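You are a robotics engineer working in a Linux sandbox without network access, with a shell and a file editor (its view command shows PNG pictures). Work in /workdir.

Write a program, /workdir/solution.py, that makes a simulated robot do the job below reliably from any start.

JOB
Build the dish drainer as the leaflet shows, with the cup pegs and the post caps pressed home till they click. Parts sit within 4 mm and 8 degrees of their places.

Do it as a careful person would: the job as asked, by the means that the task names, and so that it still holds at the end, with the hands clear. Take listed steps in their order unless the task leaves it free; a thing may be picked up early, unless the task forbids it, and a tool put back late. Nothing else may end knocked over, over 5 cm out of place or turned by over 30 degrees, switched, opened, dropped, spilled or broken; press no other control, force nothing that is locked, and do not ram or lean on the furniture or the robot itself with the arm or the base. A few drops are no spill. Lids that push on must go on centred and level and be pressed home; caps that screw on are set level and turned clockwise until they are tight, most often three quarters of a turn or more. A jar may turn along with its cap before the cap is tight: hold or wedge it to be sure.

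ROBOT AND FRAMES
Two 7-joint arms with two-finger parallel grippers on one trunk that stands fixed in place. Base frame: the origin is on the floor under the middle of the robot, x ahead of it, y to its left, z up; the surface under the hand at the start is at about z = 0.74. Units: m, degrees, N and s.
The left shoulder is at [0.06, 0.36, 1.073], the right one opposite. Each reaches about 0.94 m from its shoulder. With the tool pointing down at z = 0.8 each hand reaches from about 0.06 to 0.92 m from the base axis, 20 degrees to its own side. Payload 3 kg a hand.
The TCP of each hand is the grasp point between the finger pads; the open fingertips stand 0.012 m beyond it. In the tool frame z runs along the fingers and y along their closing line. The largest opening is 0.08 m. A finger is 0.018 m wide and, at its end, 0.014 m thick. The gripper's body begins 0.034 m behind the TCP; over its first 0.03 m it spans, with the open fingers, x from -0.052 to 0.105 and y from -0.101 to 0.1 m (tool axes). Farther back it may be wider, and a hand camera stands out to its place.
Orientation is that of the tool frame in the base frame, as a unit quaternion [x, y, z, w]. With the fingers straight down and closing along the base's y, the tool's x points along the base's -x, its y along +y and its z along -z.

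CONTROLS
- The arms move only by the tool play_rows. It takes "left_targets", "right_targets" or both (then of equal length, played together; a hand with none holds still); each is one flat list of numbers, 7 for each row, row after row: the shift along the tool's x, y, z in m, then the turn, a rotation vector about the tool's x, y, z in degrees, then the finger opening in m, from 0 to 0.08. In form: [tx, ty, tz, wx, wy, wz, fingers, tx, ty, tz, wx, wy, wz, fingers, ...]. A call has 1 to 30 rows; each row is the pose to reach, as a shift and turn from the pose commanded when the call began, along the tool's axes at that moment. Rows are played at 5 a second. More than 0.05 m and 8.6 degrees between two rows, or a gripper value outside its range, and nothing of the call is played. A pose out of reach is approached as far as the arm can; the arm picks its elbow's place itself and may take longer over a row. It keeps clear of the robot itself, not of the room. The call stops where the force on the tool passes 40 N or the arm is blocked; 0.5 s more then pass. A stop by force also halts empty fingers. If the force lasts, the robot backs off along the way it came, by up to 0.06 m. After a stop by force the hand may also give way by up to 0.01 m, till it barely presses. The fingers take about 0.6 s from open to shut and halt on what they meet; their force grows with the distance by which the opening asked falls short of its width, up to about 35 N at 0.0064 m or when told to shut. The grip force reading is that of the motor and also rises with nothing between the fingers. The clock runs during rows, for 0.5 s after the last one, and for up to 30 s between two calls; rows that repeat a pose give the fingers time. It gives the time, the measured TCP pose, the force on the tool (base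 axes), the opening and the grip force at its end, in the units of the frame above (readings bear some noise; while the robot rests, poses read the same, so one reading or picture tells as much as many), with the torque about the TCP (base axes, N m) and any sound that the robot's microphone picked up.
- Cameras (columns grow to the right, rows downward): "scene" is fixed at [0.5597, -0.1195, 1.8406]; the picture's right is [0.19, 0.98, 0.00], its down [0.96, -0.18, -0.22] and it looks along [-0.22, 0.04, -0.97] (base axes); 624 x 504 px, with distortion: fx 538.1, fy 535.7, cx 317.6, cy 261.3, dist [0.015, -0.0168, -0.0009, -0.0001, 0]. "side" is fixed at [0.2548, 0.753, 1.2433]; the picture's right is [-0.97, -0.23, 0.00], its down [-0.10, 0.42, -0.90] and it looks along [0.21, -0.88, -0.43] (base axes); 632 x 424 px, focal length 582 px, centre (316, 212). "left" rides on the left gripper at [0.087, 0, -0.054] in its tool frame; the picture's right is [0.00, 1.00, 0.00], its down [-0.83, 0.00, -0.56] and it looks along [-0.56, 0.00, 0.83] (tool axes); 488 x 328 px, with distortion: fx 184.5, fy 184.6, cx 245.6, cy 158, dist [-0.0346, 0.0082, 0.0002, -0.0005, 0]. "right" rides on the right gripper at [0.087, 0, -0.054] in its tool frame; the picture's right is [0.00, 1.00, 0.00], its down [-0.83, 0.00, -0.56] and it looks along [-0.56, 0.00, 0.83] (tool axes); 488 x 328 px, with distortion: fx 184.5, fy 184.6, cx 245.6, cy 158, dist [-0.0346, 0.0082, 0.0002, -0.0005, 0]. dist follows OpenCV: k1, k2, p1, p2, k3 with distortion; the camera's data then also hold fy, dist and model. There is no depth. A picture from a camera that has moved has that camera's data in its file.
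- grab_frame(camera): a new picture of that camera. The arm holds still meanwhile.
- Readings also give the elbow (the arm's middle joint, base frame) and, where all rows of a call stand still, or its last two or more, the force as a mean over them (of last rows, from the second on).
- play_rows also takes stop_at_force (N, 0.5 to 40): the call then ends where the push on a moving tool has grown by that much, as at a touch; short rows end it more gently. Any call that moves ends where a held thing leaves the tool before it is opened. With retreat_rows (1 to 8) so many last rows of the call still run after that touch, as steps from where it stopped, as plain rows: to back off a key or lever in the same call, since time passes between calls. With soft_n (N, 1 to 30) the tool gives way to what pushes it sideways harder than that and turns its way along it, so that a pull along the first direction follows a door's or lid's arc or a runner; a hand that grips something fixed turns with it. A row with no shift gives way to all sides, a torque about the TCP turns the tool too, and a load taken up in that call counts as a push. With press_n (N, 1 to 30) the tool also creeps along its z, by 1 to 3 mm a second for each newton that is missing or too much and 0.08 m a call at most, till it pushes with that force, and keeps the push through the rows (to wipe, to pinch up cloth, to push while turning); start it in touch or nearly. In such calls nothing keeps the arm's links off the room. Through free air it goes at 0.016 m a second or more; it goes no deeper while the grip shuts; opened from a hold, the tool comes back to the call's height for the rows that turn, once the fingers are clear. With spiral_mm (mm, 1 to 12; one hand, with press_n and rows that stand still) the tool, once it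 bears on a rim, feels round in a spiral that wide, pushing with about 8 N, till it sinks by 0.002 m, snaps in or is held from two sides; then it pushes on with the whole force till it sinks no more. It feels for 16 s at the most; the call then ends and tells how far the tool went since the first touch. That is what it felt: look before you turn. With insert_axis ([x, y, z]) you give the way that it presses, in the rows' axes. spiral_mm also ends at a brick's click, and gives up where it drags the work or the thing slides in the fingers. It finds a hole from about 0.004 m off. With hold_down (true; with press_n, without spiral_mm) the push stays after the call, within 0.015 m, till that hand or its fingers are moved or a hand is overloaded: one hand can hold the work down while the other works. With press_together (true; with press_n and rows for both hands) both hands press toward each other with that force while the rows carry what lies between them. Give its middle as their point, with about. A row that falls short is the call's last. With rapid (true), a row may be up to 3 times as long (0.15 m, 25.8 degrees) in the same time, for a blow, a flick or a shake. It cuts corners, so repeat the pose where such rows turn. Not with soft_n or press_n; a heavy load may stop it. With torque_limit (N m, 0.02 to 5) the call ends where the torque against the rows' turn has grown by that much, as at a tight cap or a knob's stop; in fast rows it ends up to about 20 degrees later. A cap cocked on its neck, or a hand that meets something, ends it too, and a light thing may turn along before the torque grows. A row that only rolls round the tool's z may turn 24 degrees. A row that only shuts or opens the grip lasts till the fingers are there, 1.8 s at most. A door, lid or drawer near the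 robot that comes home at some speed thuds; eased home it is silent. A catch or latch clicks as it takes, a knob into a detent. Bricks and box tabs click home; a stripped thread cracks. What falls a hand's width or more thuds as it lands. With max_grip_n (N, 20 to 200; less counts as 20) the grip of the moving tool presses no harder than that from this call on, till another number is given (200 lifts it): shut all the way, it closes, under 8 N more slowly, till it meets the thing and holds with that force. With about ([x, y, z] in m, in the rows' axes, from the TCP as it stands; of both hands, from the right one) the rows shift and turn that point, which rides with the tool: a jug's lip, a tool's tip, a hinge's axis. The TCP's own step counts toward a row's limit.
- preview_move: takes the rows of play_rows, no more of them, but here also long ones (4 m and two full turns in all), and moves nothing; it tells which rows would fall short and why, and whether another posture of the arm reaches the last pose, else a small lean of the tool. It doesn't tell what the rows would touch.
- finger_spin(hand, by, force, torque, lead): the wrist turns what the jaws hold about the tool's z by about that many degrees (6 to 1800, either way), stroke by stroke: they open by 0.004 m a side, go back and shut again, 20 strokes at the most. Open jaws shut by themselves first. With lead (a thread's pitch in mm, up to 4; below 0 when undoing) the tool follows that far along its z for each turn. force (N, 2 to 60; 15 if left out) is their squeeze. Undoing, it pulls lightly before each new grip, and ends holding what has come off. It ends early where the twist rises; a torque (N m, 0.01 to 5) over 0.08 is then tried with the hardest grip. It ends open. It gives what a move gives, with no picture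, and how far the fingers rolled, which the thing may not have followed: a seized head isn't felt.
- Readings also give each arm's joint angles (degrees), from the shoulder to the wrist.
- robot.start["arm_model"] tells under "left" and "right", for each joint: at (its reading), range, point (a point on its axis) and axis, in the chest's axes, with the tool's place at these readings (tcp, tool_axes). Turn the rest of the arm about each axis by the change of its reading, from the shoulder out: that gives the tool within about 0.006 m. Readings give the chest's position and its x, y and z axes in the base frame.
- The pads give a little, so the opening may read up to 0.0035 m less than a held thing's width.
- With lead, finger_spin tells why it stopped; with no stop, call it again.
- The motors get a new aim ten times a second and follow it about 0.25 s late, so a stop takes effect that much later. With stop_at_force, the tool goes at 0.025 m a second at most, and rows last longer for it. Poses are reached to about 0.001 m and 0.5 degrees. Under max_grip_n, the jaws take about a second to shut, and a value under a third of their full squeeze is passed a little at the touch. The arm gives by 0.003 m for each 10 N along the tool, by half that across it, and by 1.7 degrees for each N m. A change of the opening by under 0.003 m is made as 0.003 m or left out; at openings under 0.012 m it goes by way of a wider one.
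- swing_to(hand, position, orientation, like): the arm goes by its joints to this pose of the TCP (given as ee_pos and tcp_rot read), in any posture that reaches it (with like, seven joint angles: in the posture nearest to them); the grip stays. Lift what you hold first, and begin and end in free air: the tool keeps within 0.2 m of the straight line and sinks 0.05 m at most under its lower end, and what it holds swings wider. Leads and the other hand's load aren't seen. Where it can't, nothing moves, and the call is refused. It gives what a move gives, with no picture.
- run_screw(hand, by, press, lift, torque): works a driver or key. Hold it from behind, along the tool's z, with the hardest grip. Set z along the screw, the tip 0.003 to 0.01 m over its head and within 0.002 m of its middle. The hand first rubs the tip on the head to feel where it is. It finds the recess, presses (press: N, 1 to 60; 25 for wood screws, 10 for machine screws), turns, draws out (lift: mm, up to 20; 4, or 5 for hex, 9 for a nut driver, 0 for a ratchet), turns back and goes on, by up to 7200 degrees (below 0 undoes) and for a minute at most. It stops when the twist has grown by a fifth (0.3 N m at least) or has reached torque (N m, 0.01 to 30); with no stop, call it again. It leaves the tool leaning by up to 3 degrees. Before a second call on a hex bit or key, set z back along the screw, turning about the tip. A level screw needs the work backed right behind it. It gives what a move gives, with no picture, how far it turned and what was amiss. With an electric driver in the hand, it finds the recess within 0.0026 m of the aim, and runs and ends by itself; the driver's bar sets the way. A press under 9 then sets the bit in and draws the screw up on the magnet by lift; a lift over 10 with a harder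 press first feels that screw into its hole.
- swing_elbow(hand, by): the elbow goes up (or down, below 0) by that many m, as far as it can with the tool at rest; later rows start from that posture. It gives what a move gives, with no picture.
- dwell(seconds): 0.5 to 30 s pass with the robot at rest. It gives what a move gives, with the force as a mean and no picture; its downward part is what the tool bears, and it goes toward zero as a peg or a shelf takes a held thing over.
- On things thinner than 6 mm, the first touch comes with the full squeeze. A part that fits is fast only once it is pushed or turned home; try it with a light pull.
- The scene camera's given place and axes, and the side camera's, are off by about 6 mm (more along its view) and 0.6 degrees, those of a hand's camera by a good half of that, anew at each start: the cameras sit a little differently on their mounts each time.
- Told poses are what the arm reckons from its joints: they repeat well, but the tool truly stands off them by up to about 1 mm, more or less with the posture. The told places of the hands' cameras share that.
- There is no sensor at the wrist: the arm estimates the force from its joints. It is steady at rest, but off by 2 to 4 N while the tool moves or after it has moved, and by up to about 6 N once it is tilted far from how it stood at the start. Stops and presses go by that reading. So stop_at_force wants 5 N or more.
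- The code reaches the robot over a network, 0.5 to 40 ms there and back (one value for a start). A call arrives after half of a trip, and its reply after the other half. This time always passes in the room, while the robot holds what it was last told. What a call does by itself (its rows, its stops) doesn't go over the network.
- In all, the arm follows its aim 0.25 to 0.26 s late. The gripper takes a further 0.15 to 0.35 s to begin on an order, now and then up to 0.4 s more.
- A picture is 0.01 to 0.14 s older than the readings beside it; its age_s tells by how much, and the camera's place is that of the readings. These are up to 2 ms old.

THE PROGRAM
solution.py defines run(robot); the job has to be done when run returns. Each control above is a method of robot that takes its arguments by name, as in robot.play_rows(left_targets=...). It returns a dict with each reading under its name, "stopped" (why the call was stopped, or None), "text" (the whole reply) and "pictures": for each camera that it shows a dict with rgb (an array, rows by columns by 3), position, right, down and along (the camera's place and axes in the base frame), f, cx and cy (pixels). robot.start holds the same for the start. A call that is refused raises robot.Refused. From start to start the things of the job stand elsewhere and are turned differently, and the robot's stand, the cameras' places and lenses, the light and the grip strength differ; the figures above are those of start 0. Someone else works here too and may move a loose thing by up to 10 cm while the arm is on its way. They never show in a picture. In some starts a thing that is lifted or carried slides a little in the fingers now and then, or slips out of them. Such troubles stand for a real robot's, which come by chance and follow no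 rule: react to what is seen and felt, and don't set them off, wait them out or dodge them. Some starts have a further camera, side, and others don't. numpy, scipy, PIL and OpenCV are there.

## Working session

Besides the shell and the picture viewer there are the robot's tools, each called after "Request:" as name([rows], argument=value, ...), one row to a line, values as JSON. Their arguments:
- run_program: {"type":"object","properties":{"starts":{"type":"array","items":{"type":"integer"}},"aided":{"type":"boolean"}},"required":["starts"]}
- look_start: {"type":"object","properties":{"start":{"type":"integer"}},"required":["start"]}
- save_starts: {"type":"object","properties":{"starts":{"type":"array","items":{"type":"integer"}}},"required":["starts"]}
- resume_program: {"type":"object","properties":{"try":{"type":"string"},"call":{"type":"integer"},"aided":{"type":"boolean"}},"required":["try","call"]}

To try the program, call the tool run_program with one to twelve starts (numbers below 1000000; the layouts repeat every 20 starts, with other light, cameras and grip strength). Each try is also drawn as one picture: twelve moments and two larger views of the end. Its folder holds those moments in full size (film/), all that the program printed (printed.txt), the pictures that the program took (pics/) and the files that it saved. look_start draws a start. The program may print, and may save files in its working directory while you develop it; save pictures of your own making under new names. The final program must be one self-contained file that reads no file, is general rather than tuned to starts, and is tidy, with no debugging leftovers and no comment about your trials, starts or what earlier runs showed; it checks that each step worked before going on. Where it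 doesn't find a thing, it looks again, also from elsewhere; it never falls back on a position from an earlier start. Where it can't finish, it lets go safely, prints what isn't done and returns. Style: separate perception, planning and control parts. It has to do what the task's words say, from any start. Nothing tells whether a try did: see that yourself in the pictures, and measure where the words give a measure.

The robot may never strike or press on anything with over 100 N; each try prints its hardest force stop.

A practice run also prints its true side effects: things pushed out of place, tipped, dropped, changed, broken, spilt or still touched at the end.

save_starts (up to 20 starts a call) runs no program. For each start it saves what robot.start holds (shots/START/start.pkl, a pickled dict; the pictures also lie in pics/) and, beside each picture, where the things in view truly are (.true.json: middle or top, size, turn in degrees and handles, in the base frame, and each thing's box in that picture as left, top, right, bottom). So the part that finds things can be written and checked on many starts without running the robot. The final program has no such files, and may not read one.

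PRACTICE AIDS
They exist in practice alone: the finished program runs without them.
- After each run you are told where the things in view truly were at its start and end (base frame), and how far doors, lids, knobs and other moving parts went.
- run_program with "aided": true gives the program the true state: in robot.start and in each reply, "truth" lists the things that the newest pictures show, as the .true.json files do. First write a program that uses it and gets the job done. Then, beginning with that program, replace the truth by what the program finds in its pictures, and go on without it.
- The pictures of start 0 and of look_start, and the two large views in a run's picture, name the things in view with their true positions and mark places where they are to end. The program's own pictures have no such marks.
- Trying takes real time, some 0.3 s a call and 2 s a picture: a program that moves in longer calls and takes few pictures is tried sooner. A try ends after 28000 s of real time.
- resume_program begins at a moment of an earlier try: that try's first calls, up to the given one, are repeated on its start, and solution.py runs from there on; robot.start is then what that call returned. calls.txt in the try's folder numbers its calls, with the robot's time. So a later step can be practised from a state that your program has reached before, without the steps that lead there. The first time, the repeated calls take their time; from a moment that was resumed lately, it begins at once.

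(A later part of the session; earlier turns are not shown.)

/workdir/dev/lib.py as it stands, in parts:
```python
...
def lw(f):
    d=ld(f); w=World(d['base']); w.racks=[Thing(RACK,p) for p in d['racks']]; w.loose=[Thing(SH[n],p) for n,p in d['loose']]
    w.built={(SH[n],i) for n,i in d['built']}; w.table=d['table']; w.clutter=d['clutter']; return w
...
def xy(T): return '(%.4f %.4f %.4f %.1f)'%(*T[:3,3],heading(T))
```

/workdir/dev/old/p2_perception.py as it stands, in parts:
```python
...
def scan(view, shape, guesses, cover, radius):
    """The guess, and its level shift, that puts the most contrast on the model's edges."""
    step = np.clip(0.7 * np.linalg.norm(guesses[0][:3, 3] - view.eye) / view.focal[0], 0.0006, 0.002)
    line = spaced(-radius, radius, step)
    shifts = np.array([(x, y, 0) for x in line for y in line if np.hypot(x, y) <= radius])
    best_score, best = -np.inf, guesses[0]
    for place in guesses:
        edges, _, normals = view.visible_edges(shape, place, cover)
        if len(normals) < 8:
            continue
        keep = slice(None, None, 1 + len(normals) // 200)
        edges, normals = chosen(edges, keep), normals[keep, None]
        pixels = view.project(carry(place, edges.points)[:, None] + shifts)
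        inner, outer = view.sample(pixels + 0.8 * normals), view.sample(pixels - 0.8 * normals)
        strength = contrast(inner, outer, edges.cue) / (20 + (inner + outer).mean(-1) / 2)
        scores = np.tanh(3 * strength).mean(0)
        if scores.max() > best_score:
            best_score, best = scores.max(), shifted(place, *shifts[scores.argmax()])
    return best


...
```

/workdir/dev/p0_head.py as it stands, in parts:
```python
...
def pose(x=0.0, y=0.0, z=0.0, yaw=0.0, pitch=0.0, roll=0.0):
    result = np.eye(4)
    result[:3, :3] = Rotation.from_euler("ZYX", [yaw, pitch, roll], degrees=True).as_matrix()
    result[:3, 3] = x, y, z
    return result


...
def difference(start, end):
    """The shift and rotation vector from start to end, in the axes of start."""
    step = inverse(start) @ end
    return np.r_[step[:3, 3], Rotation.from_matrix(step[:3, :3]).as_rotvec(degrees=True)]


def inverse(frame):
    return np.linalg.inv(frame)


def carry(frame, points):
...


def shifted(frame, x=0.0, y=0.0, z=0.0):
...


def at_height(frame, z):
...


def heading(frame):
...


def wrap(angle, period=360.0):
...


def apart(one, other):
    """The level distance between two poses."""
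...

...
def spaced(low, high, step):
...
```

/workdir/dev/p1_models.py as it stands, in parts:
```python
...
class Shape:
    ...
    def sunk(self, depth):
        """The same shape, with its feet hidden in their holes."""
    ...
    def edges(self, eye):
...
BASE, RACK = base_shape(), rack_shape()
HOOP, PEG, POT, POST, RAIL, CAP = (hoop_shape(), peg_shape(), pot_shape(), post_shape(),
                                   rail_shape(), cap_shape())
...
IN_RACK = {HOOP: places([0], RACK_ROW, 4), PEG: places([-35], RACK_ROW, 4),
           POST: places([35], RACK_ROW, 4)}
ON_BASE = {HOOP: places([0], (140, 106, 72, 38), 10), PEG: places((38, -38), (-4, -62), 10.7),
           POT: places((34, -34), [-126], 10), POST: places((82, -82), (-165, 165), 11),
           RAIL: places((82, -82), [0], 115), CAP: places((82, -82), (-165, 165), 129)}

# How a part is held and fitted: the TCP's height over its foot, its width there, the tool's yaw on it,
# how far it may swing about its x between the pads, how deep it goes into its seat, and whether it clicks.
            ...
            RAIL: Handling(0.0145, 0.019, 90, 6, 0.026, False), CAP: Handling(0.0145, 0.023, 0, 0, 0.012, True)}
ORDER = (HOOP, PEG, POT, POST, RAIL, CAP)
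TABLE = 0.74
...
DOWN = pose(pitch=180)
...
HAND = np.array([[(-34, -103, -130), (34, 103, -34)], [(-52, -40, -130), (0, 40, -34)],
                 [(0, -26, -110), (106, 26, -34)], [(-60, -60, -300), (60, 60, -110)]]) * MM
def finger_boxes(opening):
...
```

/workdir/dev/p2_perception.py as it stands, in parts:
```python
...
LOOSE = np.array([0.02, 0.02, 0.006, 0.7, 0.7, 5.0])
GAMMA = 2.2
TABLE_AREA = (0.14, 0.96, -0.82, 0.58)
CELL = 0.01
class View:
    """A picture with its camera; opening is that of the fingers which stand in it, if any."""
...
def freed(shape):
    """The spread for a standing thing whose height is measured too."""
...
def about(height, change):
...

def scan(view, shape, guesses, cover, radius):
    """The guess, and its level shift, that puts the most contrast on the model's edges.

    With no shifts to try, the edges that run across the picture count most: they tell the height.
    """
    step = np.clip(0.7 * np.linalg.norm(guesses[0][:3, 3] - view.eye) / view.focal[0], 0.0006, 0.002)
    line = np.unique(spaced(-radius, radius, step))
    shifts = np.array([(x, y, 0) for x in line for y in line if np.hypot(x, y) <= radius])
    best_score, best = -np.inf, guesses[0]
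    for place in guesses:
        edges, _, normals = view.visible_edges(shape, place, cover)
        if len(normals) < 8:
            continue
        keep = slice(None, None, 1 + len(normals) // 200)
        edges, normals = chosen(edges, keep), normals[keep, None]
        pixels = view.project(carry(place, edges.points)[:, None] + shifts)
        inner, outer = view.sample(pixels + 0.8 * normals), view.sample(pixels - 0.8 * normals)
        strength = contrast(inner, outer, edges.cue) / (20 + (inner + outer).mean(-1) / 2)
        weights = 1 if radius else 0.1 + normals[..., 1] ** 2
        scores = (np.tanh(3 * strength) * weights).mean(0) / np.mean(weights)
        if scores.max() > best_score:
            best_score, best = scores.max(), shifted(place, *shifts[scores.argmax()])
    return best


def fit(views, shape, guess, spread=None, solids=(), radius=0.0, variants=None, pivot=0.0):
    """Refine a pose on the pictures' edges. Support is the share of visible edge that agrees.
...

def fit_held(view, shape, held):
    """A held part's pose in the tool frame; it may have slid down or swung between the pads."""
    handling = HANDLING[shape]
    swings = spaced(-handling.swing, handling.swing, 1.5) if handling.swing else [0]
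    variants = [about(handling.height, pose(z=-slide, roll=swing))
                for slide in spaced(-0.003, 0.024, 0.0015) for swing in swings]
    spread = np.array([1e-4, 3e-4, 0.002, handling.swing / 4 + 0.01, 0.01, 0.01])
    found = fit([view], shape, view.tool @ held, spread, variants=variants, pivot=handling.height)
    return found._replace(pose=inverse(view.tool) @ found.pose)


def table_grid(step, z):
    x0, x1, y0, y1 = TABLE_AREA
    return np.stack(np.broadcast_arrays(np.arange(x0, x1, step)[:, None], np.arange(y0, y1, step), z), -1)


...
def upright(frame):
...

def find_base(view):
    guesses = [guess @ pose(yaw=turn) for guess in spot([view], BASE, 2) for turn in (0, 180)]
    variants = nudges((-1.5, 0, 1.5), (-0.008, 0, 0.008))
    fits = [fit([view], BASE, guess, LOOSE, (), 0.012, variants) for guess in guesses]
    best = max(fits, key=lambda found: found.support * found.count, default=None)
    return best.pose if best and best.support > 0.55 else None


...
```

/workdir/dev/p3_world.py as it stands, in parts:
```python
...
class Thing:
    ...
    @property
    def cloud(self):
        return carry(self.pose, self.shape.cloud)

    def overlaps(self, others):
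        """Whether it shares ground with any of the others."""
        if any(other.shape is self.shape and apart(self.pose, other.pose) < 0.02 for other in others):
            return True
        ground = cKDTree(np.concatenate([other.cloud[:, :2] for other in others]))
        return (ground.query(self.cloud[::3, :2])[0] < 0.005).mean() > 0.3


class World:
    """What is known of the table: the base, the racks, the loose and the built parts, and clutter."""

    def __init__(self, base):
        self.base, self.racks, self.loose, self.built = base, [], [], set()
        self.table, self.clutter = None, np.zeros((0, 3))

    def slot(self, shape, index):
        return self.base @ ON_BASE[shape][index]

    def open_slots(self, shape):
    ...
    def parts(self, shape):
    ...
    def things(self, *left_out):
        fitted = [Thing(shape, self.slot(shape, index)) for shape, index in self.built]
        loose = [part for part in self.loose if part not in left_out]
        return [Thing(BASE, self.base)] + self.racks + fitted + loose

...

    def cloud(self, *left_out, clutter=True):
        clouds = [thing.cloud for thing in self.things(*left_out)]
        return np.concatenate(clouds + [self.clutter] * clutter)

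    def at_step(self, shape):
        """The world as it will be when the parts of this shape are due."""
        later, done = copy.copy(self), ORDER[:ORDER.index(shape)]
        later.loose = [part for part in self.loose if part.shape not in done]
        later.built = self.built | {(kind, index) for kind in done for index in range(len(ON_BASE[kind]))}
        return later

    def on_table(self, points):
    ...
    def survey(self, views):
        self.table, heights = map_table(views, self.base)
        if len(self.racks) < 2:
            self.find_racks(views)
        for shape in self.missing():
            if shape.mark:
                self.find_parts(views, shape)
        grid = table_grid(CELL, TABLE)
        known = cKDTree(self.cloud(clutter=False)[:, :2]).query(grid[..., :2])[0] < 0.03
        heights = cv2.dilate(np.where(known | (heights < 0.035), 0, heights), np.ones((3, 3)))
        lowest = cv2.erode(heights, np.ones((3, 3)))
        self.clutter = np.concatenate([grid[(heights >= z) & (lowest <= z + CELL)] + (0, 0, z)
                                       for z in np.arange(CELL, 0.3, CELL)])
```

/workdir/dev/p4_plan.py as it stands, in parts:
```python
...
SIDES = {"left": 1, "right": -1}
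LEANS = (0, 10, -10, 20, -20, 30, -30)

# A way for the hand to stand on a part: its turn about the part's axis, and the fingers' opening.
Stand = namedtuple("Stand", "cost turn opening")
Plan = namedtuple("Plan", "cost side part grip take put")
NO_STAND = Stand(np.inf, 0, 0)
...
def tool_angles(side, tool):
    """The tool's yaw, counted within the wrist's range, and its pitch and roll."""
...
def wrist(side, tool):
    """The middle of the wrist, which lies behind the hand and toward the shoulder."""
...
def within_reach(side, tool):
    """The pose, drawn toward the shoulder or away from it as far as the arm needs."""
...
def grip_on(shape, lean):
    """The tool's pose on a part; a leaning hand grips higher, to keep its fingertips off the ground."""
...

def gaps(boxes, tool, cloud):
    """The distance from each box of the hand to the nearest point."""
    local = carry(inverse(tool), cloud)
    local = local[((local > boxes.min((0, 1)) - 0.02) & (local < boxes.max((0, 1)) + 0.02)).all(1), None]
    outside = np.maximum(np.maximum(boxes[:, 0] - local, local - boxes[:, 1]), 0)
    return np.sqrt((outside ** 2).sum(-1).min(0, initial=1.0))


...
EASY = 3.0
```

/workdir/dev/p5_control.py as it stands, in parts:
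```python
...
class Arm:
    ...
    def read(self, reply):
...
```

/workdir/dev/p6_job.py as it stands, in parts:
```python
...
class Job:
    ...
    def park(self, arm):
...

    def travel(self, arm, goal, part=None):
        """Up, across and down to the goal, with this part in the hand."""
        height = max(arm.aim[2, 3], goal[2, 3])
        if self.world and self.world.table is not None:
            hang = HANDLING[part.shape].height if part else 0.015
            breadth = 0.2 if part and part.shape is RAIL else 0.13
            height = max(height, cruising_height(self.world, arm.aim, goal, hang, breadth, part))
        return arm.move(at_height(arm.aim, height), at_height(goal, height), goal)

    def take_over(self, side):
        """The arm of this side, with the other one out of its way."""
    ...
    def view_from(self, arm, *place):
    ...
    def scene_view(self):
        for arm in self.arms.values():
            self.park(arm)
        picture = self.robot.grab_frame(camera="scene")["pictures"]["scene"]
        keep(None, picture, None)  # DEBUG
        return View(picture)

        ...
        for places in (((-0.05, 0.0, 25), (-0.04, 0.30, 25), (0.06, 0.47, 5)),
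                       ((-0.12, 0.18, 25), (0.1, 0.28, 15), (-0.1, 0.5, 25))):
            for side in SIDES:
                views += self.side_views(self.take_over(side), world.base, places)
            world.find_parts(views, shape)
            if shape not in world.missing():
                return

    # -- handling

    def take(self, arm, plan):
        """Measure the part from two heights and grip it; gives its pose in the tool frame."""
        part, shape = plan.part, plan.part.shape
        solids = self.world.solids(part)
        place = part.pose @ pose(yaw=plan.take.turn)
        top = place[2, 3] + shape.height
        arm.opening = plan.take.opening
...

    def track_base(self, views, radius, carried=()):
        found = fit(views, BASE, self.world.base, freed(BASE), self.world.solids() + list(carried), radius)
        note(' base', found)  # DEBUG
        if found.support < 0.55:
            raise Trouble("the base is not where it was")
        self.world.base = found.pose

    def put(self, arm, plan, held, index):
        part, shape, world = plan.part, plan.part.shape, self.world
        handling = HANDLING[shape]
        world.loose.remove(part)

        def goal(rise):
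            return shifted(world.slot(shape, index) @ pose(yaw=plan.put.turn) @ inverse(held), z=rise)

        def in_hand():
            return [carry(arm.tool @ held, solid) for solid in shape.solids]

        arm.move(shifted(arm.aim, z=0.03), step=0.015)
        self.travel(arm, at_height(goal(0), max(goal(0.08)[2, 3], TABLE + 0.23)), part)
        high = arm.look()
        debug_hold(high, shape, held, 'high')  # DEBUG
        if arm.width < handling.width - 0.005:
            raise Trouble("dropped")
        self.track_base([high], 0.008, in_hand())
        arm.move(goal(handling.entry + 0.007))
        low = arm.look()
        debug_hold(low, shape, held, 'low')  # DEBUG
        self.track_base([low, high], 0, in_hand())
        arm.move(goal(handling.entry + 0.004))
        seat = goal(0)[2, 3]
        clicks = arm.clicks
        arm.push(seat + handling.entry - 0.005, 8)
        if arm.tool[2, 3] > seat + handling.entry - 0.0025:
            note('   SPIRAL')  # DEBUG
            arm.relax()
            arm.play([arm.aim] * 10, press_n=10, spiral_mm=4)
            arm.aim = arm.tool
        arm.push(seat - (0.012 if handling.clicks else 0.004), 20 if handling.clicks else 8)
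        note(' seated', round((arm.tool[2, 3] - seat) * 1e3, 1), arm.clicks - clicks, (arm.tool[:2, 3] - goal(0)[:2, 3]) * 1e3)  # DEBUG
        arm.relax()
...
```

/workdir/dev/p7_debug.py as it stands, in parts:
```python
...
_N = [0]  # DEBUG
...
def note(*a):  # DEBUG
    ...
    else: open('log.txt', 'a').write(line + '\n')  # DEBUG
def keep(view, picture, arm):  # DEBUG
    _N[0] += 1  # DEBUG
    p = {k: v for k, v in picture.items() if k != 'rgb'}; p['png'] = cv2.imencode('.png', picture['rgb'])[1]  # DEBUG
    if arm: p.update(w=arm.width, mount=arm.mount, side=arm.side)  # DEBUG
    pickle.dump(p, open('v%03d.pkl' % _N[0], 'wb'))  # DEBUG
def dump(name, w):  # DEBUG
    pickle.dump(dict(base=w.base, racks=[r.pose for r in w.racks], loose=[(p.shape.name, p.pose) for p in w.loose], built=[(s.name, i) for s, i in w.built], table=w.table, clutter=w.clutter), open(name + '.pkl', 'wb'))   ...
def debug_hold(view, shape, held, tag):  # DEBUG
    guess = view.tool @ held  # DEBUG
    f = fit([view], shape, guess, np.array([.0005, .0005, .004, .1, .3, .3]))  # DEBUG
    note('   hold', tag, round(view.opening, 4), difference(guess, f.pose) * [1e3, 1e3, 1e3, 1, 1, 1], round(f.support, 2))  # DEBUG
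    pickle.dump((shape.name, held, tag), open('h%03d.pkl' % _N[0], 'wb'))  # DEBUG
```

```bash
cd /workdir/dev; python3 - <<'EOF'
s=open('p2_perception.py').read()
s=s.replace('''        weights = 1 if radius else 0.1 + normals[..., 1] ** 2
        scores = (np.tanh(3 * strength) * weights).mean(0) / np.mean(weights)
''','''        scores = np.tanh(3 * strength).mean(0)
''')
s=s.replace('''    """The guess, and its level shift, that puts the most contrast on the model's edges.

    With no shifts to try, the edges that run across the picture count most: they tell the height.
    """''','''    """The guess, and its level shift, that puts the most contrast on the model's edges."""''')
a=s.index('def fit_held'); b=s.index('def table_grid')
s=s[:a]+'''def fit_held(view, shape, held, least=-0.003, most=0.0):
    """A held part's pose in the tool frame, if it has swung between the pads or slid down this far."""
    handling = HANDLING[shape]
    swings = spaced(-handling.swing, handling.swing, 1.2) if handling.swing else [0]
    slides = spaced(least, most, 0.0015) if most else [0]
    variants = [about(handling.height, pose(z=-slide, roll=swing)) for slide in slides for swing in swings]
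    spread = np.array([1e-4, 3e-4, 0.002 if most else 1e-4, handling.swing / 4 + 0.01, 0.01, 0.01])
    found = fit([view], shape, view.tool @ held, spread, variants=variants, pivot=handling.height)
    return found._replace(pose=inverse(view.tool) @ found.pose)


'''+s[b:]
open('p2_perception.py','w').write(s)

s=open('p1_models.py').read()
a=s.index('# How a part is held'); b=s.index('ORDER = (')
s=s[:a]+'''# How a part is held and fitted.
#   height, width, yaw: the TCP's height over its foot, its width there, and the tool's yaw on it
#   swing, slide: how far the hand's camera can follow it, should it swing or slide down between the pads
#   entry: how deep it goes into or over its seat
#   margin: how high the hand may end with the part yet seated; None where only a click tells
Handling = namedtuple("Handling", "height width yaw swing slide entry margin")
HANDLING = {HOOP: Handling(0.084, 0.013, 0, 12, 0, 0.018, 0.013),
            PEG: Handling(0.077, 0.013, 0, 0, 0, 0.015, None),
            POT: Handling(0.083, 0.054, 0, 0, 0.024, 0.011, 0.005),
            POST: Handling(0.101, 0.016, 0, 0, 0, 0.019, 0.014),
            RAIL: Handling(0.0145, 0.019, 90, 6, 0.01, 0.026, 0.005),
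            CAP: Handling(0.0145, 0.023, 0, 0, 0, 0.012, None)}
'''+s[b:]
open('p1_models.py','w').write(s)

s=open('p3_world.py').read()
s=s.replace('''    def cloud(self):
        return carry(self.pose, self.shape.cloud)''','''    def tops(self):
        return carry(self.pose, self.shape.tops)''')
s=s.replace("other.cloud[:, :2]","other.tops[:, :2]").replace("self.cloud[::3, :2]","self.tops[::3, :2]")
s=s.replace('''        self.base, self.racks, self.loose, self.built = base, [], [], set()
        self.table, self.clutter = None, np.zeros((0, 3))

    def slot(self, shape, index):
        return self.base @ ON_BASE[shape][index]
''','''        self.base, self.racks, self.loose = base, [], []
        self.built = {}
        self.table, self.clutter = None, np.zeros((0, 3))

    def slot(self, shape, index):
        """Where a part is to go; rails and caps follow the pins of the posts as these were measured."""
        place = ON_BASE[shape][index]
        posts = {RAIL: (index, index + 2), CAP: (index,)}.get(shape, ())
        if posts and all((POST, post) in self.built for post in posts):
            pins = np.array([carry(self.built[POST, post], [0, 0, POST.height]) for post in posts])
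            x, y, _ = pins[-1] - pins[0]
            place = pose(*pins.mean(0)[:2], place[2, 3], -np.degrees(np.arctan2(x, y)))
        return self.base @ place
''')
s=s.replace('''[Thing(shape, self.slot(shape, index)) for shape, index in self.built]''','''[Thing(shape, self.base @ place) for (shape, _), place in self.built.items()]''')
s=s.replace('''    def cloud(self, *left_out, clutter=True):
        clouds = [thing.cloud for thing in self.things(*left_out)]
        return np.concatenate(clouds + [self.clutter] * clutter)
''','''    def tops(self, *left_out):
        return np.concatenate([thing.tops for thing in self.things(*left_out)])
''')
s=s.replace('''        later.built = self.built | {(kind, index) for kind in done for index in range(len(ON_BASE[kind]))}''','''        later.built = {(kind, index): place for kind in done for index, place in enumerate(ON_BASE[kind])}''')
a=s.index("        grid = table_grid(CELL, TABLE)\n        known")
s=s[:a]+'''        grid = table_grid(CELL, TABLE + heights)
        known = cKDTree(self.tops(*self.parts(CAP))[:, :2]).query(grid[..., :2])[0] < 0.03
        self.clutter = grid[~known & (heights > 0.035)]
'''
s=s.replace('''    """What is known of the table: the base, the racks, the loose and the built parts, and clutter."""''','''    """What is known of the table: the base, the racks, the loose parts, the built ones (with their
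    poses on the base), and the highest that other things, the clutter, may stand."""''')
open('p3_world.py','w').write(s)

s=open('p4_plan.py').read()
s=s.replace("LEANS = (0, 10, -10, 20, -20, 30, -30)\n","LEANS = (0, 10, -10, 20, -20, 30, -30)\nEASY, HARD = 3.0, 5.0\n")
a=s.index('def gaps(')
s=s[:a]+'''def gap(boxes, tool, tops):
    """The least room between these boxes of the hand and the points, on its way straight down."""
    offsets = carry(inverse(tool), tops)[:, None] - boxes.mean(1)
    halves = (boxes[:, 1] - boxes[:, 0]) / 2
    down = -tool[2, :3]
    level = np.cross([0, 1, 0], down)
    ahead = np.abs(offsets @ level) - halves @ np.abs(level)
    aside = np.abs(offsets[..., 1]) - halves[:, 1]
    below = (offsets * np.sign(down) - halves)[..., ::2].max(-1)
    return np.maximum.reduce([ahead, aside, below]).min(initial=1.0)


def hand_room(side, tool, tops):
    lowest = (carry(tool, HAND.mean(1))[:, 2] - (HAND[:, 1] - HAND[:, 0]) / 2 @ np.abs(tool[2, :3])).min()
    tops = tops[tops[:, 2] > lowest - 0.015]
    to_wrist = wrist(side, tool) - tops
    to_wrist[:, 2] = np.maximum(to_wrist[:, 2], 0)
    return min(lowest - TABLE, gap(HAND, tool, tops), np.linalg.norm(to_wrist, axis=1).min(initial=1.0) - 0.075)


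def crowding(side, tool, width, tops, clutter):
    """The cost of coming straight down to a pose, and the best opening for it.

    The clutter's heights are only upper bounds, so the hand may cut into them, at a price.
    """
    room = hand_room(side, tool, tops)
    if room < 0.003:
        return np.inf, 0
    room = min(room, hand_room(side, tool, clutter) - CELL / 2)
    if room < -0.02:
        return np.inf, 0
    tops = np.r_[tops, clutter]
    tops = tops[np.linalg.norm(tops[:, :2] - tool[:2, 3], axis=1) < width / 2 + 0.05]
    choices = []
    for slack, cost in ((0.007, 0), (0.005, 0.3), (0.0035, 0.7), (0.0025, 1.4)):
        free = gap(finger_boxes(width + 2 * slack), tool, tops)
        choices.append((cost + max(0.005 - free, 0) * 500 if free > 0.001 else np.inf, width + 2 * slack))
    cost, opening = min(choices)
    return cost + max(0.015 - room, 0) * 200, opening


def best_stand(side, shape, place, grip, tops, clutter, barred=()):
    tops, clutter = (points[np.linalg.norm(points[:, :2] - place[:2, 3], axis=1) < 0.26] for points in (tops, clutter))
    tools = {turn: place @ pose(yaw=turn) @ grip for turn in range(0, 360, shape.symmetry or 15)}
    best = NO_STAND
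    for cost, turn in sorted((strain(side, tool), turn) for turn, tool in tools.items()):
        if cost >= best.cost:
            break
        if any(side == other and np.abs(tools[turn] - tool).max() < 0.02 for other, tool in barred):
            continue
        more, opening = crowding(side, tools[turn], HANDLING[shape].width, tops, clutter)
        best = min(best, Stand(cost + more, turn, opening))
    return best


def plan_move(world, parts, target, barred=()):
    """The best part, arm and grasp for bringing one of these parts to the target; None if none does."""
    shape, best = parts[0].shape, None
    around = {part: world.tops(part) for part in parts}
    for lean in LEANS:
        grip, cost = grip_on(shape, lean), abs(lean) / 10
        for side in SIDES:
            if best and best.cost <= cost:
                return best
            tops = world.tops(*parts) if len(parts) == 1 else world.tops()
            put = best_stand(side, shape, target, grip, tops, world.clutter, barred)
            for part in parts if put.cost < np.inf else ():
                take = best_stand(side, shape, upright(part.pose), grip, around[part], world.clutter, barred)
                if cost + put.cost + take.cost < (best.cost if best else np.inf):
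                    best = Plan(cost + put.cost + take.cost, side, part, grip, take, put)
    return best


def cost_to_take(world, part, place, leans=LEANS):
    """How hard it would be to pick the part up, if it stood at this place."""
    tops, best = world.tops(part), np.inf
    for lean in leans:
        for side in SIDES if best > abs(lean) / 10 else ():
            stand = best_stand(side, part.shape, place, grip_on(part.shape, lean), tops, world.clutter)
            best = min(best, stand.cost + abs(lean) / 10)
    return best


def free_places(world, part, radius):
    """Poses on the bare table where the part has room, the nearest first."""
    ground = cKDTree(np.r_[world.tops(part), world.clutter][:, :2])
    outline = part.shape.tops[:: 1 + len(part.shape.tops) // 80]
    here = at_height(upright(part.pose), TABLE)
    turns = (0, wrap(heading(world.base) - heading(here), 180)) if part.shape is RAIL else (0,)
    steps = (0.005, 0.02) if part.shape is RAIL else (0.02, 0.02)
    shifts = itertools.product(*(spaced(-radius, radius, step) for step in steps))
    for x, y in sorted(shifts, key=lambda shift: np.hypot(*shift)):
        for turn in turns:
            place = shifted(here, x, y) @ pose(yaw=turn)
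            points = carry(place, outline)
            if world.on_table(points).all() and ground.query(points[:, :2])[0].min() > 0.012:
                yield place


def plan_setting_aside(world, part, suits, radius):
    """The nearest free place that suits, and the move there."""
    if cost_to_take(world, part, upright(part.pose)) < np.inf:
        for place in itertools.islice(filter(suits, free_places(world, part, radius)), 30):
            plan = plan_move(world, [part], place)
            if plan:
                return plan, place
    return None


def plan_clearing(world):
    """The next move for a loose part that the growing drainer would put out of the hands' reach."""
    for part in world.parts(RAIL) + world.parts(CAP):
        later = world.at_step(part.shape)
        if part.shape is RAIL:
            later.loose = [other for other in later.loose if other.shape is not RAIL]
        cost = cost_to_take(later, part, upright(part.pose))
        if cost > HARD and cost > cost_to_take(world, part, upright(part.pose)) + 1:
            move = plan_making_room(world, part)
            if move:
                return move
    return None


def plan_making_room(world, part):
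    """Set the part aside, or else first a part that takes up the room for it."""
    def handy(scene, item, radius):
        later = scene.at_step(item.shape)
        return plan_setting_aside(scene, item, lambda place: cost_to_take(later, item, place, (0,)) < EASY, radius)

    move = handy(world, part, 0.1)
    for other in world.parts(RAIL) + world.parts(CAP):
        if move is None and other is not part and cKDTree(part.tops).query(other.tops)[0].min() < 0.08:
            scene = copy.copy(world)
            scene.loose = [item for item in world.loose if item is not other]
            wish = handy(scene, part, 0.1)
            if wish:
                scene.loose = world.loose + [Thing(part.shape, wish[1])]
                move = handy(scene, other, 0.2)
    return move or handy(world, part, 0.3)


def plan_relay(world, part, target):
    """A move to a place from which one arm can bring the part to the target."""
    def suits(place):
        scene, moved = copy.copy(world), Thing(part.shape, place)
        scene.loose = [moved if item is part else item for item in world.loose]
        return cost_to_take(scene, moved, place, (0,)) < EASY and plan_move(scene, [moved], target) is not None

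    return plan_setting_aside(world, part, suits, 0.3)


def cruising_height(world, start, end, hang, breadth, *left_out):
    """The TCP's height at which the hand, and what hangs under it, clears all on a straight way."""
    tops = np.r_[world.tops(*left_out), world.clutter]
    way = end[:2, 3] - start[:2, 3]
    offsets = tops[:, :2] - start[:2, 3]
    share = np.clip(offsets @ way / max(way @ way, 1e-9), 0, 1)
    under = np.linalg.norm(offsets - share[:, None] * way, axis=1) < breadth
    return tops[under, 2].max(initial=TABLE) + hang + 0.035
'''
open('p4_plan.py','w').write(s)
EOF
sed -i 's/w.built={(SH\[n\],i) for n,i in d\[.built.\]}/w.built={(SH[n],i):ON_BASE[SH[n]][i] for n,i in d["built"]}/' lib.py; cat t10.py
```

```text
from lib import *
cal=ld('cal.pkl')
for i in map(int,sys.argv[1:]):
    D=f'../runs/006_start{i}/'; base=cal[i,'r'][1]
    V=[lv(D+n+'.pkl',cal[i,n[0]][0]) for n in('rs0','rs1','ls0','ls1','rc0','rc1','lc1','rc3','lc3')]
    sv=View(ld(D+'scene.pkl')); b=find_base(sv)
    sv.remount(inverse(sv.told)@base@inverse(upright(b))@sv.told); V.append(sv)
    t=time.time(); w=World(base); w.survey(V); print('==',i,round(time.time()-t,1),[s.name for s in w.missing()],len(w.clutter))
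    dump(f'w{i}',w)
```

```bash
cd /workdir/dev; python3 - <<'EOF'
s=open('p4_plan.py').read()
s=s.replace('''    around = {part: world.tops(part) for part in parts}
''','''    around = {part: world.tops(part) for part in parts}
    there = world.tops(*parts) if len(parts) == 1 else world.tops()
    clutter = world.clutter[:0] if apart(target, world.base) < 0.2 and target[2, 3] > TABLE else world.clutter
''')
s=s.replace('''            tops = world.tops(*parts) if len(parts) == 1 else world.tops()
            put = best_stand(side, shape, target, grip, tops, world.clutter, barred)''','''            put = best_stand(side, shape, target, grip, there, clutter, barred)''')
s=s.replace("world.clutter[:0] if apart(target, world.base) < 0.2 and target[2, 3] > TABLE else world.clutter","world.clutter if target[2, 3] < TABLE + 0.005 else world.clutter[:0]")
open('p4_plan.py','w').write(s)
EOF
cat > p5_control.py <<'EOF'


# ---------------------------------------------------------------------------
# Control
# ---------------------------------------------------------------------------

class Trouble(Exception):
    """A step did not work."""


class Lost(Trouble):
    """A part is not where it was thought to be."""


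class Dropped(Trouble):
    """A part has left the fingers."""


class Arm:
    """One arm. Its poses are those that its camera's data give, which are the most exact."""

    def __init__(self, robot, side):
        self.robot, self.side = robot, side
        self.mount, self.bias, self.clicks, self.loaded = np.eye(4), np.zeros(3), 0, False
        self.read(robot.start)
        self.aim, self.opening = self.tool, min(self.width, 0.08)

    def read(self, reply):
        self.tool = np.eye(4)
        self.tool[:3, :3] = Rotation.from_quat(reply[f"{self.side}_tcp_rot"]).as_matrix()
        self.tool[:3, 3] = reply[f"{self.side}_ee_pos"] + self.bias
        self.width = reply[f"{self.side}_gripper_width"]
        self.force = np.array(reply[f"{self.side}_contact_force"])  # DEBUG
        self.stopped = reply.get("stopped")
        heard = [line for line in reply.get("text", "").splitlines() if line.startswith("heard")]
        self.clicks += any("snap" in line or "click" in line for line in heard)
        if heard or self.stopped: note('   !', self.side, heard, (self.stopped or '').split(';')[0].replace('the force on the tool changed by as much as was asked', 'F'), self.tool, self.force)  # DEBUG

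    def check_load(self):
        if self.loaded and (self.width < 0.004 or "left the tool" in (self.stopped or "")):
            self.loaded = False
            raise Dropped("a part slipped out of the fingers")

    def look(self):
        reply = self.robot.grab_frame(camera=self.side)
        self.width = reply[f"{self.side}_gripper_width"]
        view = View(reply["pictures"][self.side], self.mount, self.width)
        self.bias = self.bias + view.tool[:3, 3] - self.tool[:3, 3]
        self.aim = self.tool = view.tool
        keep(reply, self.side, self)  # DEBUG
        self.check_load()
        return view

    def rows(self, poses):
        rows = [np.r_[difference(self.aim, goal), self.opening] for goal in poses]
        return {f"{self.side}_targets": np.concatenate(rows).tolist()}

    def play(self, poses, **options):
        """Play these poses; False if the call was stopped."""
        self.read(self.robot.play_rows(**self.rows(poses), **options))
        self.aim = self.tool if self.stopped else poses[-1]
        self.check_load()
        return not self.stopped

    def way(self, start, end, step=0.045, turn=8.0):
        """Poses along a straight line, turning the way that the wrist's range allows."""
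        first, last = (np.r_[tool[:3, 3], tool_angles(self.side, tool)] for tool in (start, end))
        change = last - first
        count = int(max(np.linalg.norm(change[:3]) / step, np.linalg.norm(change[3:]) / turn)) + 1
        return [pose(*(first + change * k / count)) @ DOWN for k in range(1, count + 1)]

    def move(self, *goals, step=0.045, **options):
        """Go through the goals in free air; False if the arm was stopped or fell short."""
        ends = (self.aim,) + goals
        poses = [goal for start, end in zip(ends, goals) for goal in self.way(start, end, step)]
        poses.append(goals[-1])
        for first in range(0, len(poses), 20):
            if not self.play(poses[first:first + 20], **options):
                return False
            error = difference(self.aim, self.tool)
            if np.linalg.norm(error[:3]) > 0.006 or np.linalg.norm(error[3:]) > 2:
                note('   short', self.side, self.aim, error * [1e3, 1e3, 1e3, 1, 1, 1])  # DEBUG
                self.aim = self.tool
        return np.linalg.norm(self.tool[:3, 3] - goals[-1][:3, 3]) < 0.006

    def creep(self, goal):
        """Go slowly to the goal, among things; False if the hand touched one."""
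        return self.move(goal, step=0.008, stop_at_force=8)

    def lift(self, height, step=0.045):
        self.move(shifted(self.aim, z=height), step=step)

    def push(self, z, force):
        """Go slowly down to this height, or until the tool bears with this force."""
        poses = self.way(self.aim, at_height(self.aim, z), 0.0025)
        for first in range(0, len(poses), 25):
            if not self.play(poses[first:first + 25], stop_at_force=force):
                break
        note('   push', round(z, 4), self.tool, self.force)  # DEBUG
        if not self.stopped:
            self.play([at_height(self.aim, self.tool[2, 3])] * 2)

    def feel_round(self):
        """Search in a spiral for the hole that the held part has missed."""
        down = (self.aim[:3, :3].T @ [0, 0, -1]).tolist()
        self.play([self.aim] * 10, press_n=10, spiral_mm=4, insert_axis=down)
        self.aim = self.tool

    def grip(self):
        self.opening = 0.0
        self.play([self.aim] * 3)

    def release(self, opening):
        self.opening, self.loaded = min(opening, 0.08), False
        self.play([self.aim] * 3)
EOF
python3 - <<'EOF'
s=open('/workdir/dev/p6_job.py').read()
a=s.index('    # -- handling')
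s=s[:a]+'''    def track_base(self, views, radius, carried=()):
        """Refine the base's pose on these views; False if they don't show it where it was."""
        world = self.world
        guess = at_height(world.base, TABLE + 0.0005)
        found = fit(views, BASE, guess, freed(BASE), world.solids() + list(carried), radius)
        note(' base', found)  # DEBUG
        if found.support > 0.55 and found.count > 100:
            world.base = found.pose
        return found.support > 0.55

    def refind_base(self, arm):
        x, y = self.world.base[:2, 3]
        for dx, dy in ((-0.05, 0), (-0.1, 0.1), (-0.1, -0.1)):
            view = self.view_from(arm, x + dx, y + dy, 0.40, 0, 25)
            base = find_base(view, 0.4)
            if base is not None:
                self.world.base = upright(base)
                if self.track_base([view], 0.008):
                    return
        raise Trouble("the drainer's base is lost")

    # -- taking

    def measure(self, arm, plan):
        """Look at the part from two heights, and end just over it; gives its pose as the hand faces it."""
        part, shape = plan.part, plan.part.shape
        racked = shape in IN_RACK
        model, solids = shape.sunk(0.015) if racked else shape, self.world.solids(part)
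        spread = freed(shape) + (0, 0, 0, 2, 1, 0) * np.array(racked)
        place = upright(part.pose) @ pose(yaw=plan.take.turn)
        top = place[2, 3] + shape.height
        over = at_height(place @ plan.grip, max(top + 0.15, TABLE + 0.21))
        views = []
        if shape is RAIL:
            self.travel(arm, within_reach(arm.side, shifted(over, *(0.11 * place[:3, :3] @ [0, 1, 0]))))
            views.append(arm.look())
        if not self.travel(arm, over):
            self.bar(arm, place @ plan.grip)
        views.insert(0, arm.look())
        first = fit(views, model, place, spread, solids, 0.012, leanings(shape))
        note(' high', first, difference(upright(first.pose), first.pose)[3:5])  # DEBUG
        if first.support < 0.5:
            raise Lost(part)
        if not arm.creep(at_height(gripping(first.pose, plan.grip), top + 0.035)):
            self.bar(arm, place @ plan.grip)
        low = arm.look()
        second = fit([low], model, first.pose, None, solids, 0.003)
        both = fit([low] + views, model, first.pose, spread, solids)
        note(' low', second, both, difference(upright(both.pose), both.pose)[3:5])  # DEBUG
        if min(second.support, both.support) < 0.45:
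            raise Lost(part)
        part.pose = both.pose @ pose(yaw=-plan.take.turn)
        return both.pose

    def bar(self, arm, tool):
        self.barred.append((arm.side, tool))
        raise Trouble("the hand did not get to its place")

    def take(self, arm, plan):
        """Grip the part and draw it clear of its place; gives its pose in the tool frame."""
        shape = plan.part.shape
        arm.opening = plan.take.opening
        place = self.measure(arm, plan)
        goal = gripping(place, plan.grip)
        arm.move(at_height(goal, arm.aim[2, 3]))
        if not arm.move(goal, step=0.005, stop_at_force=7):
            self.bar(arm, goal)
        arm.grip()
        note(' grip', arm.width, arm.force)  # DEBUG
        if abs(arm.width + 0.001 - HANDLING[shape].width) > 0.003:
            arm.release(plan.take.opening)
            raise Lost(plan.part)
        arm.loaded = True
        view = arm.look()
        held = settled(inverse(view.tool) @ place, plan.grip)
        debug_hold(view, shape, held, 'grip')  # DEBUG
        arm.lift(0.03, step=0.015)
        return held

    def check_hold(self, arm, view, shape, held):
        """The held part's pose in the tool frame, as it is now."""
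        handling = HANDLING[shape]
        debug_hold(view, shape, held, 'hold')  # DEBUG
        if shape is POST and arm.width < handling.width - 0.005:
            found = fit_held(view, shape, held, 0.015, 0.036)
        elif handling.swing or handling.slide:
            found = fit_held(view, shape, held, -0.003, handling.slide)
        else:
            return held
        note('   hold', round(arm.width, 4), difference(held @ pose(z=handling.height), found.pose @ pose(z=handling.height)) * [1e3, 1e3, 1e3, 1, 1, 1], round(found.support, 2))  # DEBUG
        return found.pose if found.support > 0.45 else held

    # -- putting

    def line_up(self, arm, plan, gripped, index):
        """Bring the held part to just over its place; gives the tool's pose that would seat it."""
        shape, world = plan.part.shape, self.world
        entry, held, views = HANDLING[shape].entry, gripped, []

        def goal(rise):
            return shifted(world.slot(shape, index) @ pose(yaw=plan.put.turn) @ inverse(held), z=rise)

        if not self.travel(arm, at_height(goal(0), max(goal(0.08)[2, 3], TABLE + 0.23)), shape):
            self.bar(arm, goal(0))
        for radius in (0.008, 0):
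            views.insert(0, arm.look())
            held = self.check_hold(arm, views[0], shape, gripped)
            carried = [carry(arm.tool @ held, solid) for solid in shape.solids]
            if shape is not RAIL and not self.track_base(views, radius, carried):
                raise Trouble("the base is not where it was")
            arm.creep(goal(entry + 0.02) if radius else at_height(goal(0), arm.aim[2, 3]))
        return goal(0)

    def seat(self, arm, plan, gripped, index, feel):
        """Try once to bring the held part home."""
        shape = plan.part.shape
        handling, clicks = HANDLING[shape], arm.clicks
        seated = self.line_up(arm, plan, gripped, index)
        home = seated[2, 3]
        arm.push(home - 0.012, 10 if handling.margin else 20)
        if feel and arm.tool[2, 3] > home + handling.entry / 2:
            arm.feel_round()
            arm.push(home - 0.012, 10 if handling.margin else 20)
        note(' seated', round((arm.tool[2, 3] - home) * 1e3, 1), arm.clicks - clicks, (arm.tool[:2, 3] - seated[:2, 3]) * 1e3)  # DEBUG
        if handling.margin is None:
            if arm.clicks == clicks and arm.tool[2, 3] < home + handling.entry / 2:
                arm.push(home - 0.02, 33)
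            return arm.clicks > clicks
        view = arm.look()
        error = difference(self.world.slot(shape, index) @ pose(yaw=plan.put.turn),
                           view.tool @ self.check_hold(arm, view, shape, gripped))
        note(' error', error * [1e3, 1e3, 1e3, 1, 1, 1])  # DEBUG
        return error[2] < handling.margin and np.linalg.norm(error[:2]) < 0.005

    def put(self, arm, plan, held, index):
        shape = plan.part.shape
        for attempt in range(4):
            if self.seat(arm, plan, held, index, attempt > 0):
                arm.release(plan.put.opening)
                arm.lift(shape.height - HANDLING[shape].height + 0.04)
                return
            arm.lift(0.04, step=0.01)
        raise Trouble(f"a {shape.name} does not go home")

    def inspect(self, arm, shape, index):
        """Measure how the fitted part sits, against the base in the same pictures."""
        world, solids = self.world, self.world.solids()
        views = [arm.look()]
        arm.lift(0.09)
        views.append(arm.look())
        if shape is not RAIL:
            self.track_base(views, 0)
        slot = world.slot(shape, index)
        model = shape.sunk(0.019) if shape in IN_RACK else shape
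        found = fit(views, model, slot, SEATED, solids, 0.002, leanings(shape), 0.01)
        error = difference(about(-shape.height / 2, np.eye(4)) @ slot @ pose(z=shape.height / 2), found.pose @ pose(z=shape.height / 2))
        note(' check', found, error * [1e3, 1e3, 1e3, 1, 1, 1])  # DEBUG
        world.built[shape, index] = inverse(world.base) @ (found.pose if found.support > 0.45 else slot)

    def set_down(self, arm, plan, held, place):
        shape = plan.part.shape
        goal = place @ pose(yaw=plan.put.turn) @ inverse(held)
        self.travel(arm, shifted(goal, z=0.14), shape)
        arm.look()
        arm.creep(shifted(goal, z=0.025))
        arm.push(goal[2, 3] - 0.004, 6)
        arm.release(plan.put.opening)
        plan.part.pose = place
        arm.lift(shape.height - HANDLING[shape].height + 0.04)

    def set_aside(self, plan, place):
        note('ASIDE', plan.part.shape.name, 0, plan.side, plan.part.pose, place, plan.take, plan.put)  # DEBUG
        arm = self.take_over(plan.side)
        self.set_down(arm, plan, self.take(arm, plan), place)

    def install(self, plan, index):
        world, shape = self.world, plan.part.shape
        note('INSTALL', shape.name, index, plan.side, round(plan.cost, 1), plan.part.pose, 'lean', round(tool_angles('left', plan.grip)[1]), plan.take, plan.put)  # DEBUG
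        arm = self.take_over(plan.side)
        if shape is RAIL:
            x, y = world.base[:2, 3]
            views = [self.view_from(arm, x - 0.05, y + dy, 0.27) for dy in (-0.06, 0.06)]
            if not self.track_base(views, 0.008):
                raise Trouble("the base is not where it was")
        held = self.take(arm, plan)
        self.put(arm, plan, held, index)
        world.loose.remove(plan.part)
        self.inspect(arm, shape, index)

    def step(self, shape):
        """Do the next thing toward fitting a part of this shape."""
        world = self.world
        index = world.open_slots(shape)[0]
        if not world.parts(shape) and shape.mark:
            self.search(shape)
        if not world.parts(shape):
            raise Trouble(f"no {shape.name} was found")
        move = plan_clearing(world)
        plan = plan_move(world, world.parts(shape), world.slot(shape, index), self.barred)
        if move is None and plan is None and shape not in IN_RACK:
            move = plan_relay(world, world.parts(shape)[0], world.slot(shape, index))
        if move:
            self.set_aside(*move)
        elif plan:
            self.install(plan, index)
        else:
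            raise Trouble(f"no {shape.name} can be reached")

    def build(self):
        self.survey()
        setbacks = 0
        for shape in ORDER:
            while self.world.open_slots(shape):
                try:
                    self.step(shape)
                except Trouble as trouble:
                    note('TROUBLE', type(trouble).__name__, trouble if not isinstance(trouble, Lost) else '')  # DEBUG
                    setbacks += 1
                    if setbacks > 6 or any(arm.loaded for arm in self.arms.values()):
                        raise
                    for arm in self.arms.values():
                        if arm.aim[2, 3] < 1.0:
                            arm.move(at_height(arm.aim, 1.0))
                            arm.look()  # DEBUG
                    if isinstance(trouble, Lost):
                        if trouble.args[0].shape.mark:
                            self.search(trouble.args[0].shape)
                        else:
                            self.world.loose.remove(trouble.args[0])


def run(robot):
    job = Job(robot)
    try:
        job.build()
    except Trouble as trouble:
        print("Not done:", trouble)
    for arm in job.arms.values():
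        job.park(arm)
'''
s=s.replace('''    def travel(self, arm, goal, part=None):
        """Up, across and down to the goal, with this part in the hand."""''','''    def travel(self, arm, goal, load=None):
        """Up, across and down to the goal, with a part of this shape in the hand."""''')
s=s.replace('''            hang = HANDLING[part.shape].height if part else 0.015
            breadth = 0.2 if part and part.shape is RAIL else 0.13
            height = max(height, cruising_height(self.world, arm.aim, goal, hang, breadth, part))''','''            hang = HANDLING[load].height if load else 0.005
            height = max(height, cruising_height(self.world, arm.aim, goal, hang, 0.2 if load is RAIL else 0.13))''')
s=s.replace('''        picture = self.robot.grab_frame(camera="scene")["pictures"]["scene"]
        keep(None, picture, None)  # DEBUG
        return View(picture)''','''        reply = self.robot.grab_frame(camera="scene")
        keep(reply, "scene", None)  # DEBUG
        return View(reply["pictures"]["scene"])''')
s=s.replace('''        held = self.take(arm, plan)
        self.put(arm, plan, held, index)
        world.loose.remove(plan.part)
        self.inspect''','''        held = self.take(arm, plan)
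        world.loose.remove(plan.part)
        try:
            self.put(arm, plan, held, index)
        except Dropped:
            world.loose.append(plan.part)
            raise
        self.inspect''')
s=s.replace("about(-shape.height / 2, np.eye(4)) @ slot","slot")
open('/workdir/dev/p6_job.py','w').write(s)

s=open('/workdir/dev/p4_plan.py').read()
s=s.replace("def cruising_height(world, start, end, hang, breadth, *left_out):","def cruising_height(world, start, end, hang, breadth):").replace("np.r_[world.tops(*left_out), world.clutter]","np.r_[world.tops(), world.clutter]")
s=s.replace('''def gap(boxes''','''def gripping(place, grip):
    """The tool's pose for this grip on a part that may lean a little: the hand does not lean with it."""
    tool = upright(place) @ grip
    tool[:3, 3] = carry(place, grip[:3, 3])
    return tool


def settled(held, grip):
    """A part's pose in the tool frame once the pads have centred it and squared it up."""
    off = difference(np.eye(4), inverse(held @ grip))
    return inverse(grip @ pose(off[0], 0, off[2], pitch=off[4]))


def gap(boxes''')
open('/workdir/dev/p4_plan.py','w').write(s)

s=open('/workdir/dev/p2_perception.py').read()
s=s.replace("GAMMA = 2.2","SEATED = np.array([0.001, 0.001, 0.0005, 2.0, 2.0, 1.0])\nGAMMA = 2.2")
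s=s.replace('''def scan(view''','''def leanings(shape):
    """The ways in which a part may lean in its holes."""
    return [pose(roll=lean) for lean in ((0, -2.5, 2.5, -5, 5) if shape is HOOP else (0,))]


def scan(view''')
s=s.replace("def find_base(view):","def find_base(view, support=0.55):").replace("best.support > 0.55 else None","best.support > support else None")
open('/workdir/dev/p2_perception.py','w').write(s)

s=open('/workdir/dev/p7_debug.py').read()
a=s.index('def keep'); b=s.index('def dump')
s=s[:a]+'''def keep(reply, cam, arm):  # DEBUG
    _N[0] += 1; picture = reply['pictures'][cam]  # DEBUG
    p = {k: v for k, v in picture.items() if k != 'rgb'}; p['png'] = cv2.imencode('.png', picture['rgb'])[1]  # DEBUG
    p['truth'] = reply.get('truth'); p['time'] = reply.get('time')  # DEBUG
    if arm: p.update(w=arm.width, mount=arm.mount, side=arm.side)  # DEBUG
    pickle.dump(p, open('v%03d.pkl' % _N[0], 'wb'))  # DEBUG
'''+s[b:]
a=s.index('def debug_hold')
s=s[:a]+'''def debug_hold(view, shape, held, tag):  # DEBUG
    pickle.dump((shape.name, held, tag), open('h%03d.pkl' % _N[0], 'wb'))  # DEBUG
'''
open('/workdir/dev/p7_debug.py','w').write(s)
EOF
cat > t12.py <<'EOF'
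from lib import *
import lib
class Dry(Job):
    def __init__(s,w): s.world=w; s.barred=[]; s.out=[]; s.arms={}
    def survey(s): pass
    def search(s,shape): pass
    def set_aside(s,plan,place):
        s.out.append('\n  aside %s %s%.1f %s->%s\n  '%(plan.part.shape.name,plan.side[0],plan.cost,xy(plan.part.pose),xy(place))); plan.part.pose=place
        if len(s.out)>40: raise SystemExit(' '.join(s.out))
    def install(s,plan,index):
        sh=plan.part.shape; s.world.loose.remove(plan.part); s.world.built[sh,index]=ON_BASE[sh][index]
        lean=round(tool_angles('left',plan.grip)[1])
        s.out.append('%s%s%.1f%s'%(plan.part.shape.name.split()[1][:3],plan.side[0].upper(),plan.cost,'/%d'%lean if lean else ''))
lib.note=lambda *a:None
for f in sys.argv[1:]:
    j=Dry(lw(f if '/' in f else f'w{f}.pkl')); t=time.time()
    try: j.build()
    except Trouble as e: j.out.append('TROUBLE '+str(e))
    print(f,round(time.time()-t),' '.join(j.out),flush=True)
EOF
(timeout 280 python3 t10.py 0 1 2 3 4 | grep == > o1.txt; timeout 200 python3 t12.py 0 1 2 3 4 >> o1.txt 2>&1) & (timeout 280 python3 t10.py 5 6 7 8 9 | grep == > o2.txt; timeout 200 python3 t12.py 5 6 7 8 9 >> o2.txt 2>&1); wait; cat o1.txt o2.txt
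```

```text
== 0 14.6 [] 1374
== 1 13.9 ['post cap'] 1361
== 2 14.7 [] 1291
== 3 14.1 [] 1145
== 4 12.8 [] 1446
0 15 hooR4.2/-10 hooR2.6 hooR2.6 hooR2.6 pegL2.4 pegR2.3 pegR2.4/-10 pegL1.1 potR0.2 potR1.2 posR1.8/-10 posR1.9/-10 posR1.8/-10 posL0.1 raiL1.9 raiL2.4 capR0.9 capL0.7 capR1.9 capL3.3/-10
1 6 
  aside side rail l1.5 (0.3520 -0.2598 0.7400 0.4)->(0.3470 -0.1998 0.7400 0.4)
   hooR4.6/-20 hooR2.6 hooR2.6 hooR2.6 pegR2.5 pegL2.0/-10 pegR2.4/-10 pegR1.2 potR0.1 potR0.3 posR1.8/10 posR1.8/10 posR1.8/10 posL0.1 raiR3.4 raiL3.4 capR0.8 capR0.9 capL1.9/-10 TROUBLE no post cap was found
2 5 
  aside side rail l1.5 (0.3550 -0.1396 0.7400 1.4)->(0.3450 -0.1396 0.7400 4.8)
   hooR0.1 hooR2.5 hooR2.5 hooR2.5 pegL2.3 pegL2.3/-10 pegR2.1 pegR1.0/-10 potR0.4 potR0.4 posR1.8/-10 posR1.8/-10 posR1.9/-10 posL0.1 raiL1.6 raiL3.6 capR0.9 capR1.0 capL0.8 capL1.1
3 15 
  aside side rail r1.6 (0.3898 -0.0543 0.7400 -3.6)->(0.3798 -0.0543 0.7400 -3.6)
   hooR0.2 hooR2.6 hooR2.6 hooR2.6 pegL2.4 pegR2.3 pegR2.4/-10 pegL1.0 potR0.4 potR0.3 posR1.9/-10 posL2.1/10 posL2.0/10 posL0.1 raiL2.2 raiR3.2 capR0.8 capL0.7 capL2.3/-10 capL6.4/-20
4 6 hooR0.2 hooR2.6 hooR2.6 hooR2.6 pegR2.3/-10 pegR2.1/-10 pegR2.5 pegL1.1 potR1.3/10 potR1.7 posR1.8/-10 posR1.8/-10 posR1.8/-10 posL0.1 raiR2.5 raiL1.6 capR1.1 capR1.2 capL0.7 capL1.0
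== 5 13.5 [] 1427
== 6 14.6 [] 1326
== 7 12.5 [] 1284
== 8 14.2 [] 1014
== 9 12.6 [] 1259
5 6 
  aside side rail l2.6 (0.3571 -0.1277 0.7400 2.1)->(0.2621 -0.1277 0.7400 2.1)
   hooR1.5/-10 hooR2.6 hooR2.6 hooR2.6 pegL2.3 pegL2.3/-10 pegR2.1 pegR1.1/-10 potR1.2 potR3.7/-20 posR1.8/-10 posR2.1/-10 posR1.8/-10 posL0.1 raiL2.7 raiL2.2 capR0.9 capR0.9 capR0.8 capL0.9
6 8 
  aside side rail l1.5 (0.3481 -0.0870 0.7400 2.6)->(0.3331 -0.0870 0.7400 2.6)
   hooR0.6 hooR2.6 hooR2.6 hooR2.6 pegL2.4 pegR2.3 pegR2.4/-10 pegL1.1 potR3.1/20 potR3.8/-20 posR1.8/-10 posL2.1/-10 posR1.8/-10 posL0.1 raiL1.6 raiL2.9 capR0.9 capL0.8 capR0.8 capL2.4/10
7 16 
  aside side rail l3.1 (0.3533 -0.1098 0.7400 0.4)->(0.2683 -0.1098 0.7400 0.4)
   hooR0.1 hooR2.5 hooR2.5 hooR2.5 pegL2.3 pegR2.3 pegR2.4/-10 pegL1.1 potR0.2 potR0.3 posR1.8/-10 posR1.8/-10 posR1.9/-10 posL0.1 raiL2.0 raiL1.5 capR0.9 capL0.6 capL2.0/-10 capL5.1/-20
8 17 hooR4.8/-20 hooR2.6 hooR2.6 hooR2.6 pegL2.5 pegL2.2/-10 pegR2.1 pegL1.1 potR0.1 potR3.2/-20 posR2.3/-20 posL2.1/-10 posL1.9/10 posL0.1 raiR1.7 raiR1.7 capR0.8 capL2.6/-10 capL3.3/-10 capL5.9/-20
9 33 
  aside side rail l1.9 (0.3909 -0.2399 0.7400 -2.0)->(0.3109 0.0401 0.7400 -2.0)
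   hooR0.2 hooR2.6 hooR2.6 hooR2.6 pegR2.4/-10 pegR2.1/-10 pegR2.5 pegR1.2 potR0.2 potR0.7 posR2.2 posR0.6 posL1.9/-10 posL0.1 raiR1.7 raiL1.6 capR0.9 capR0.9 capL4.4/-10 TROUBLE no post cap can be reached
```

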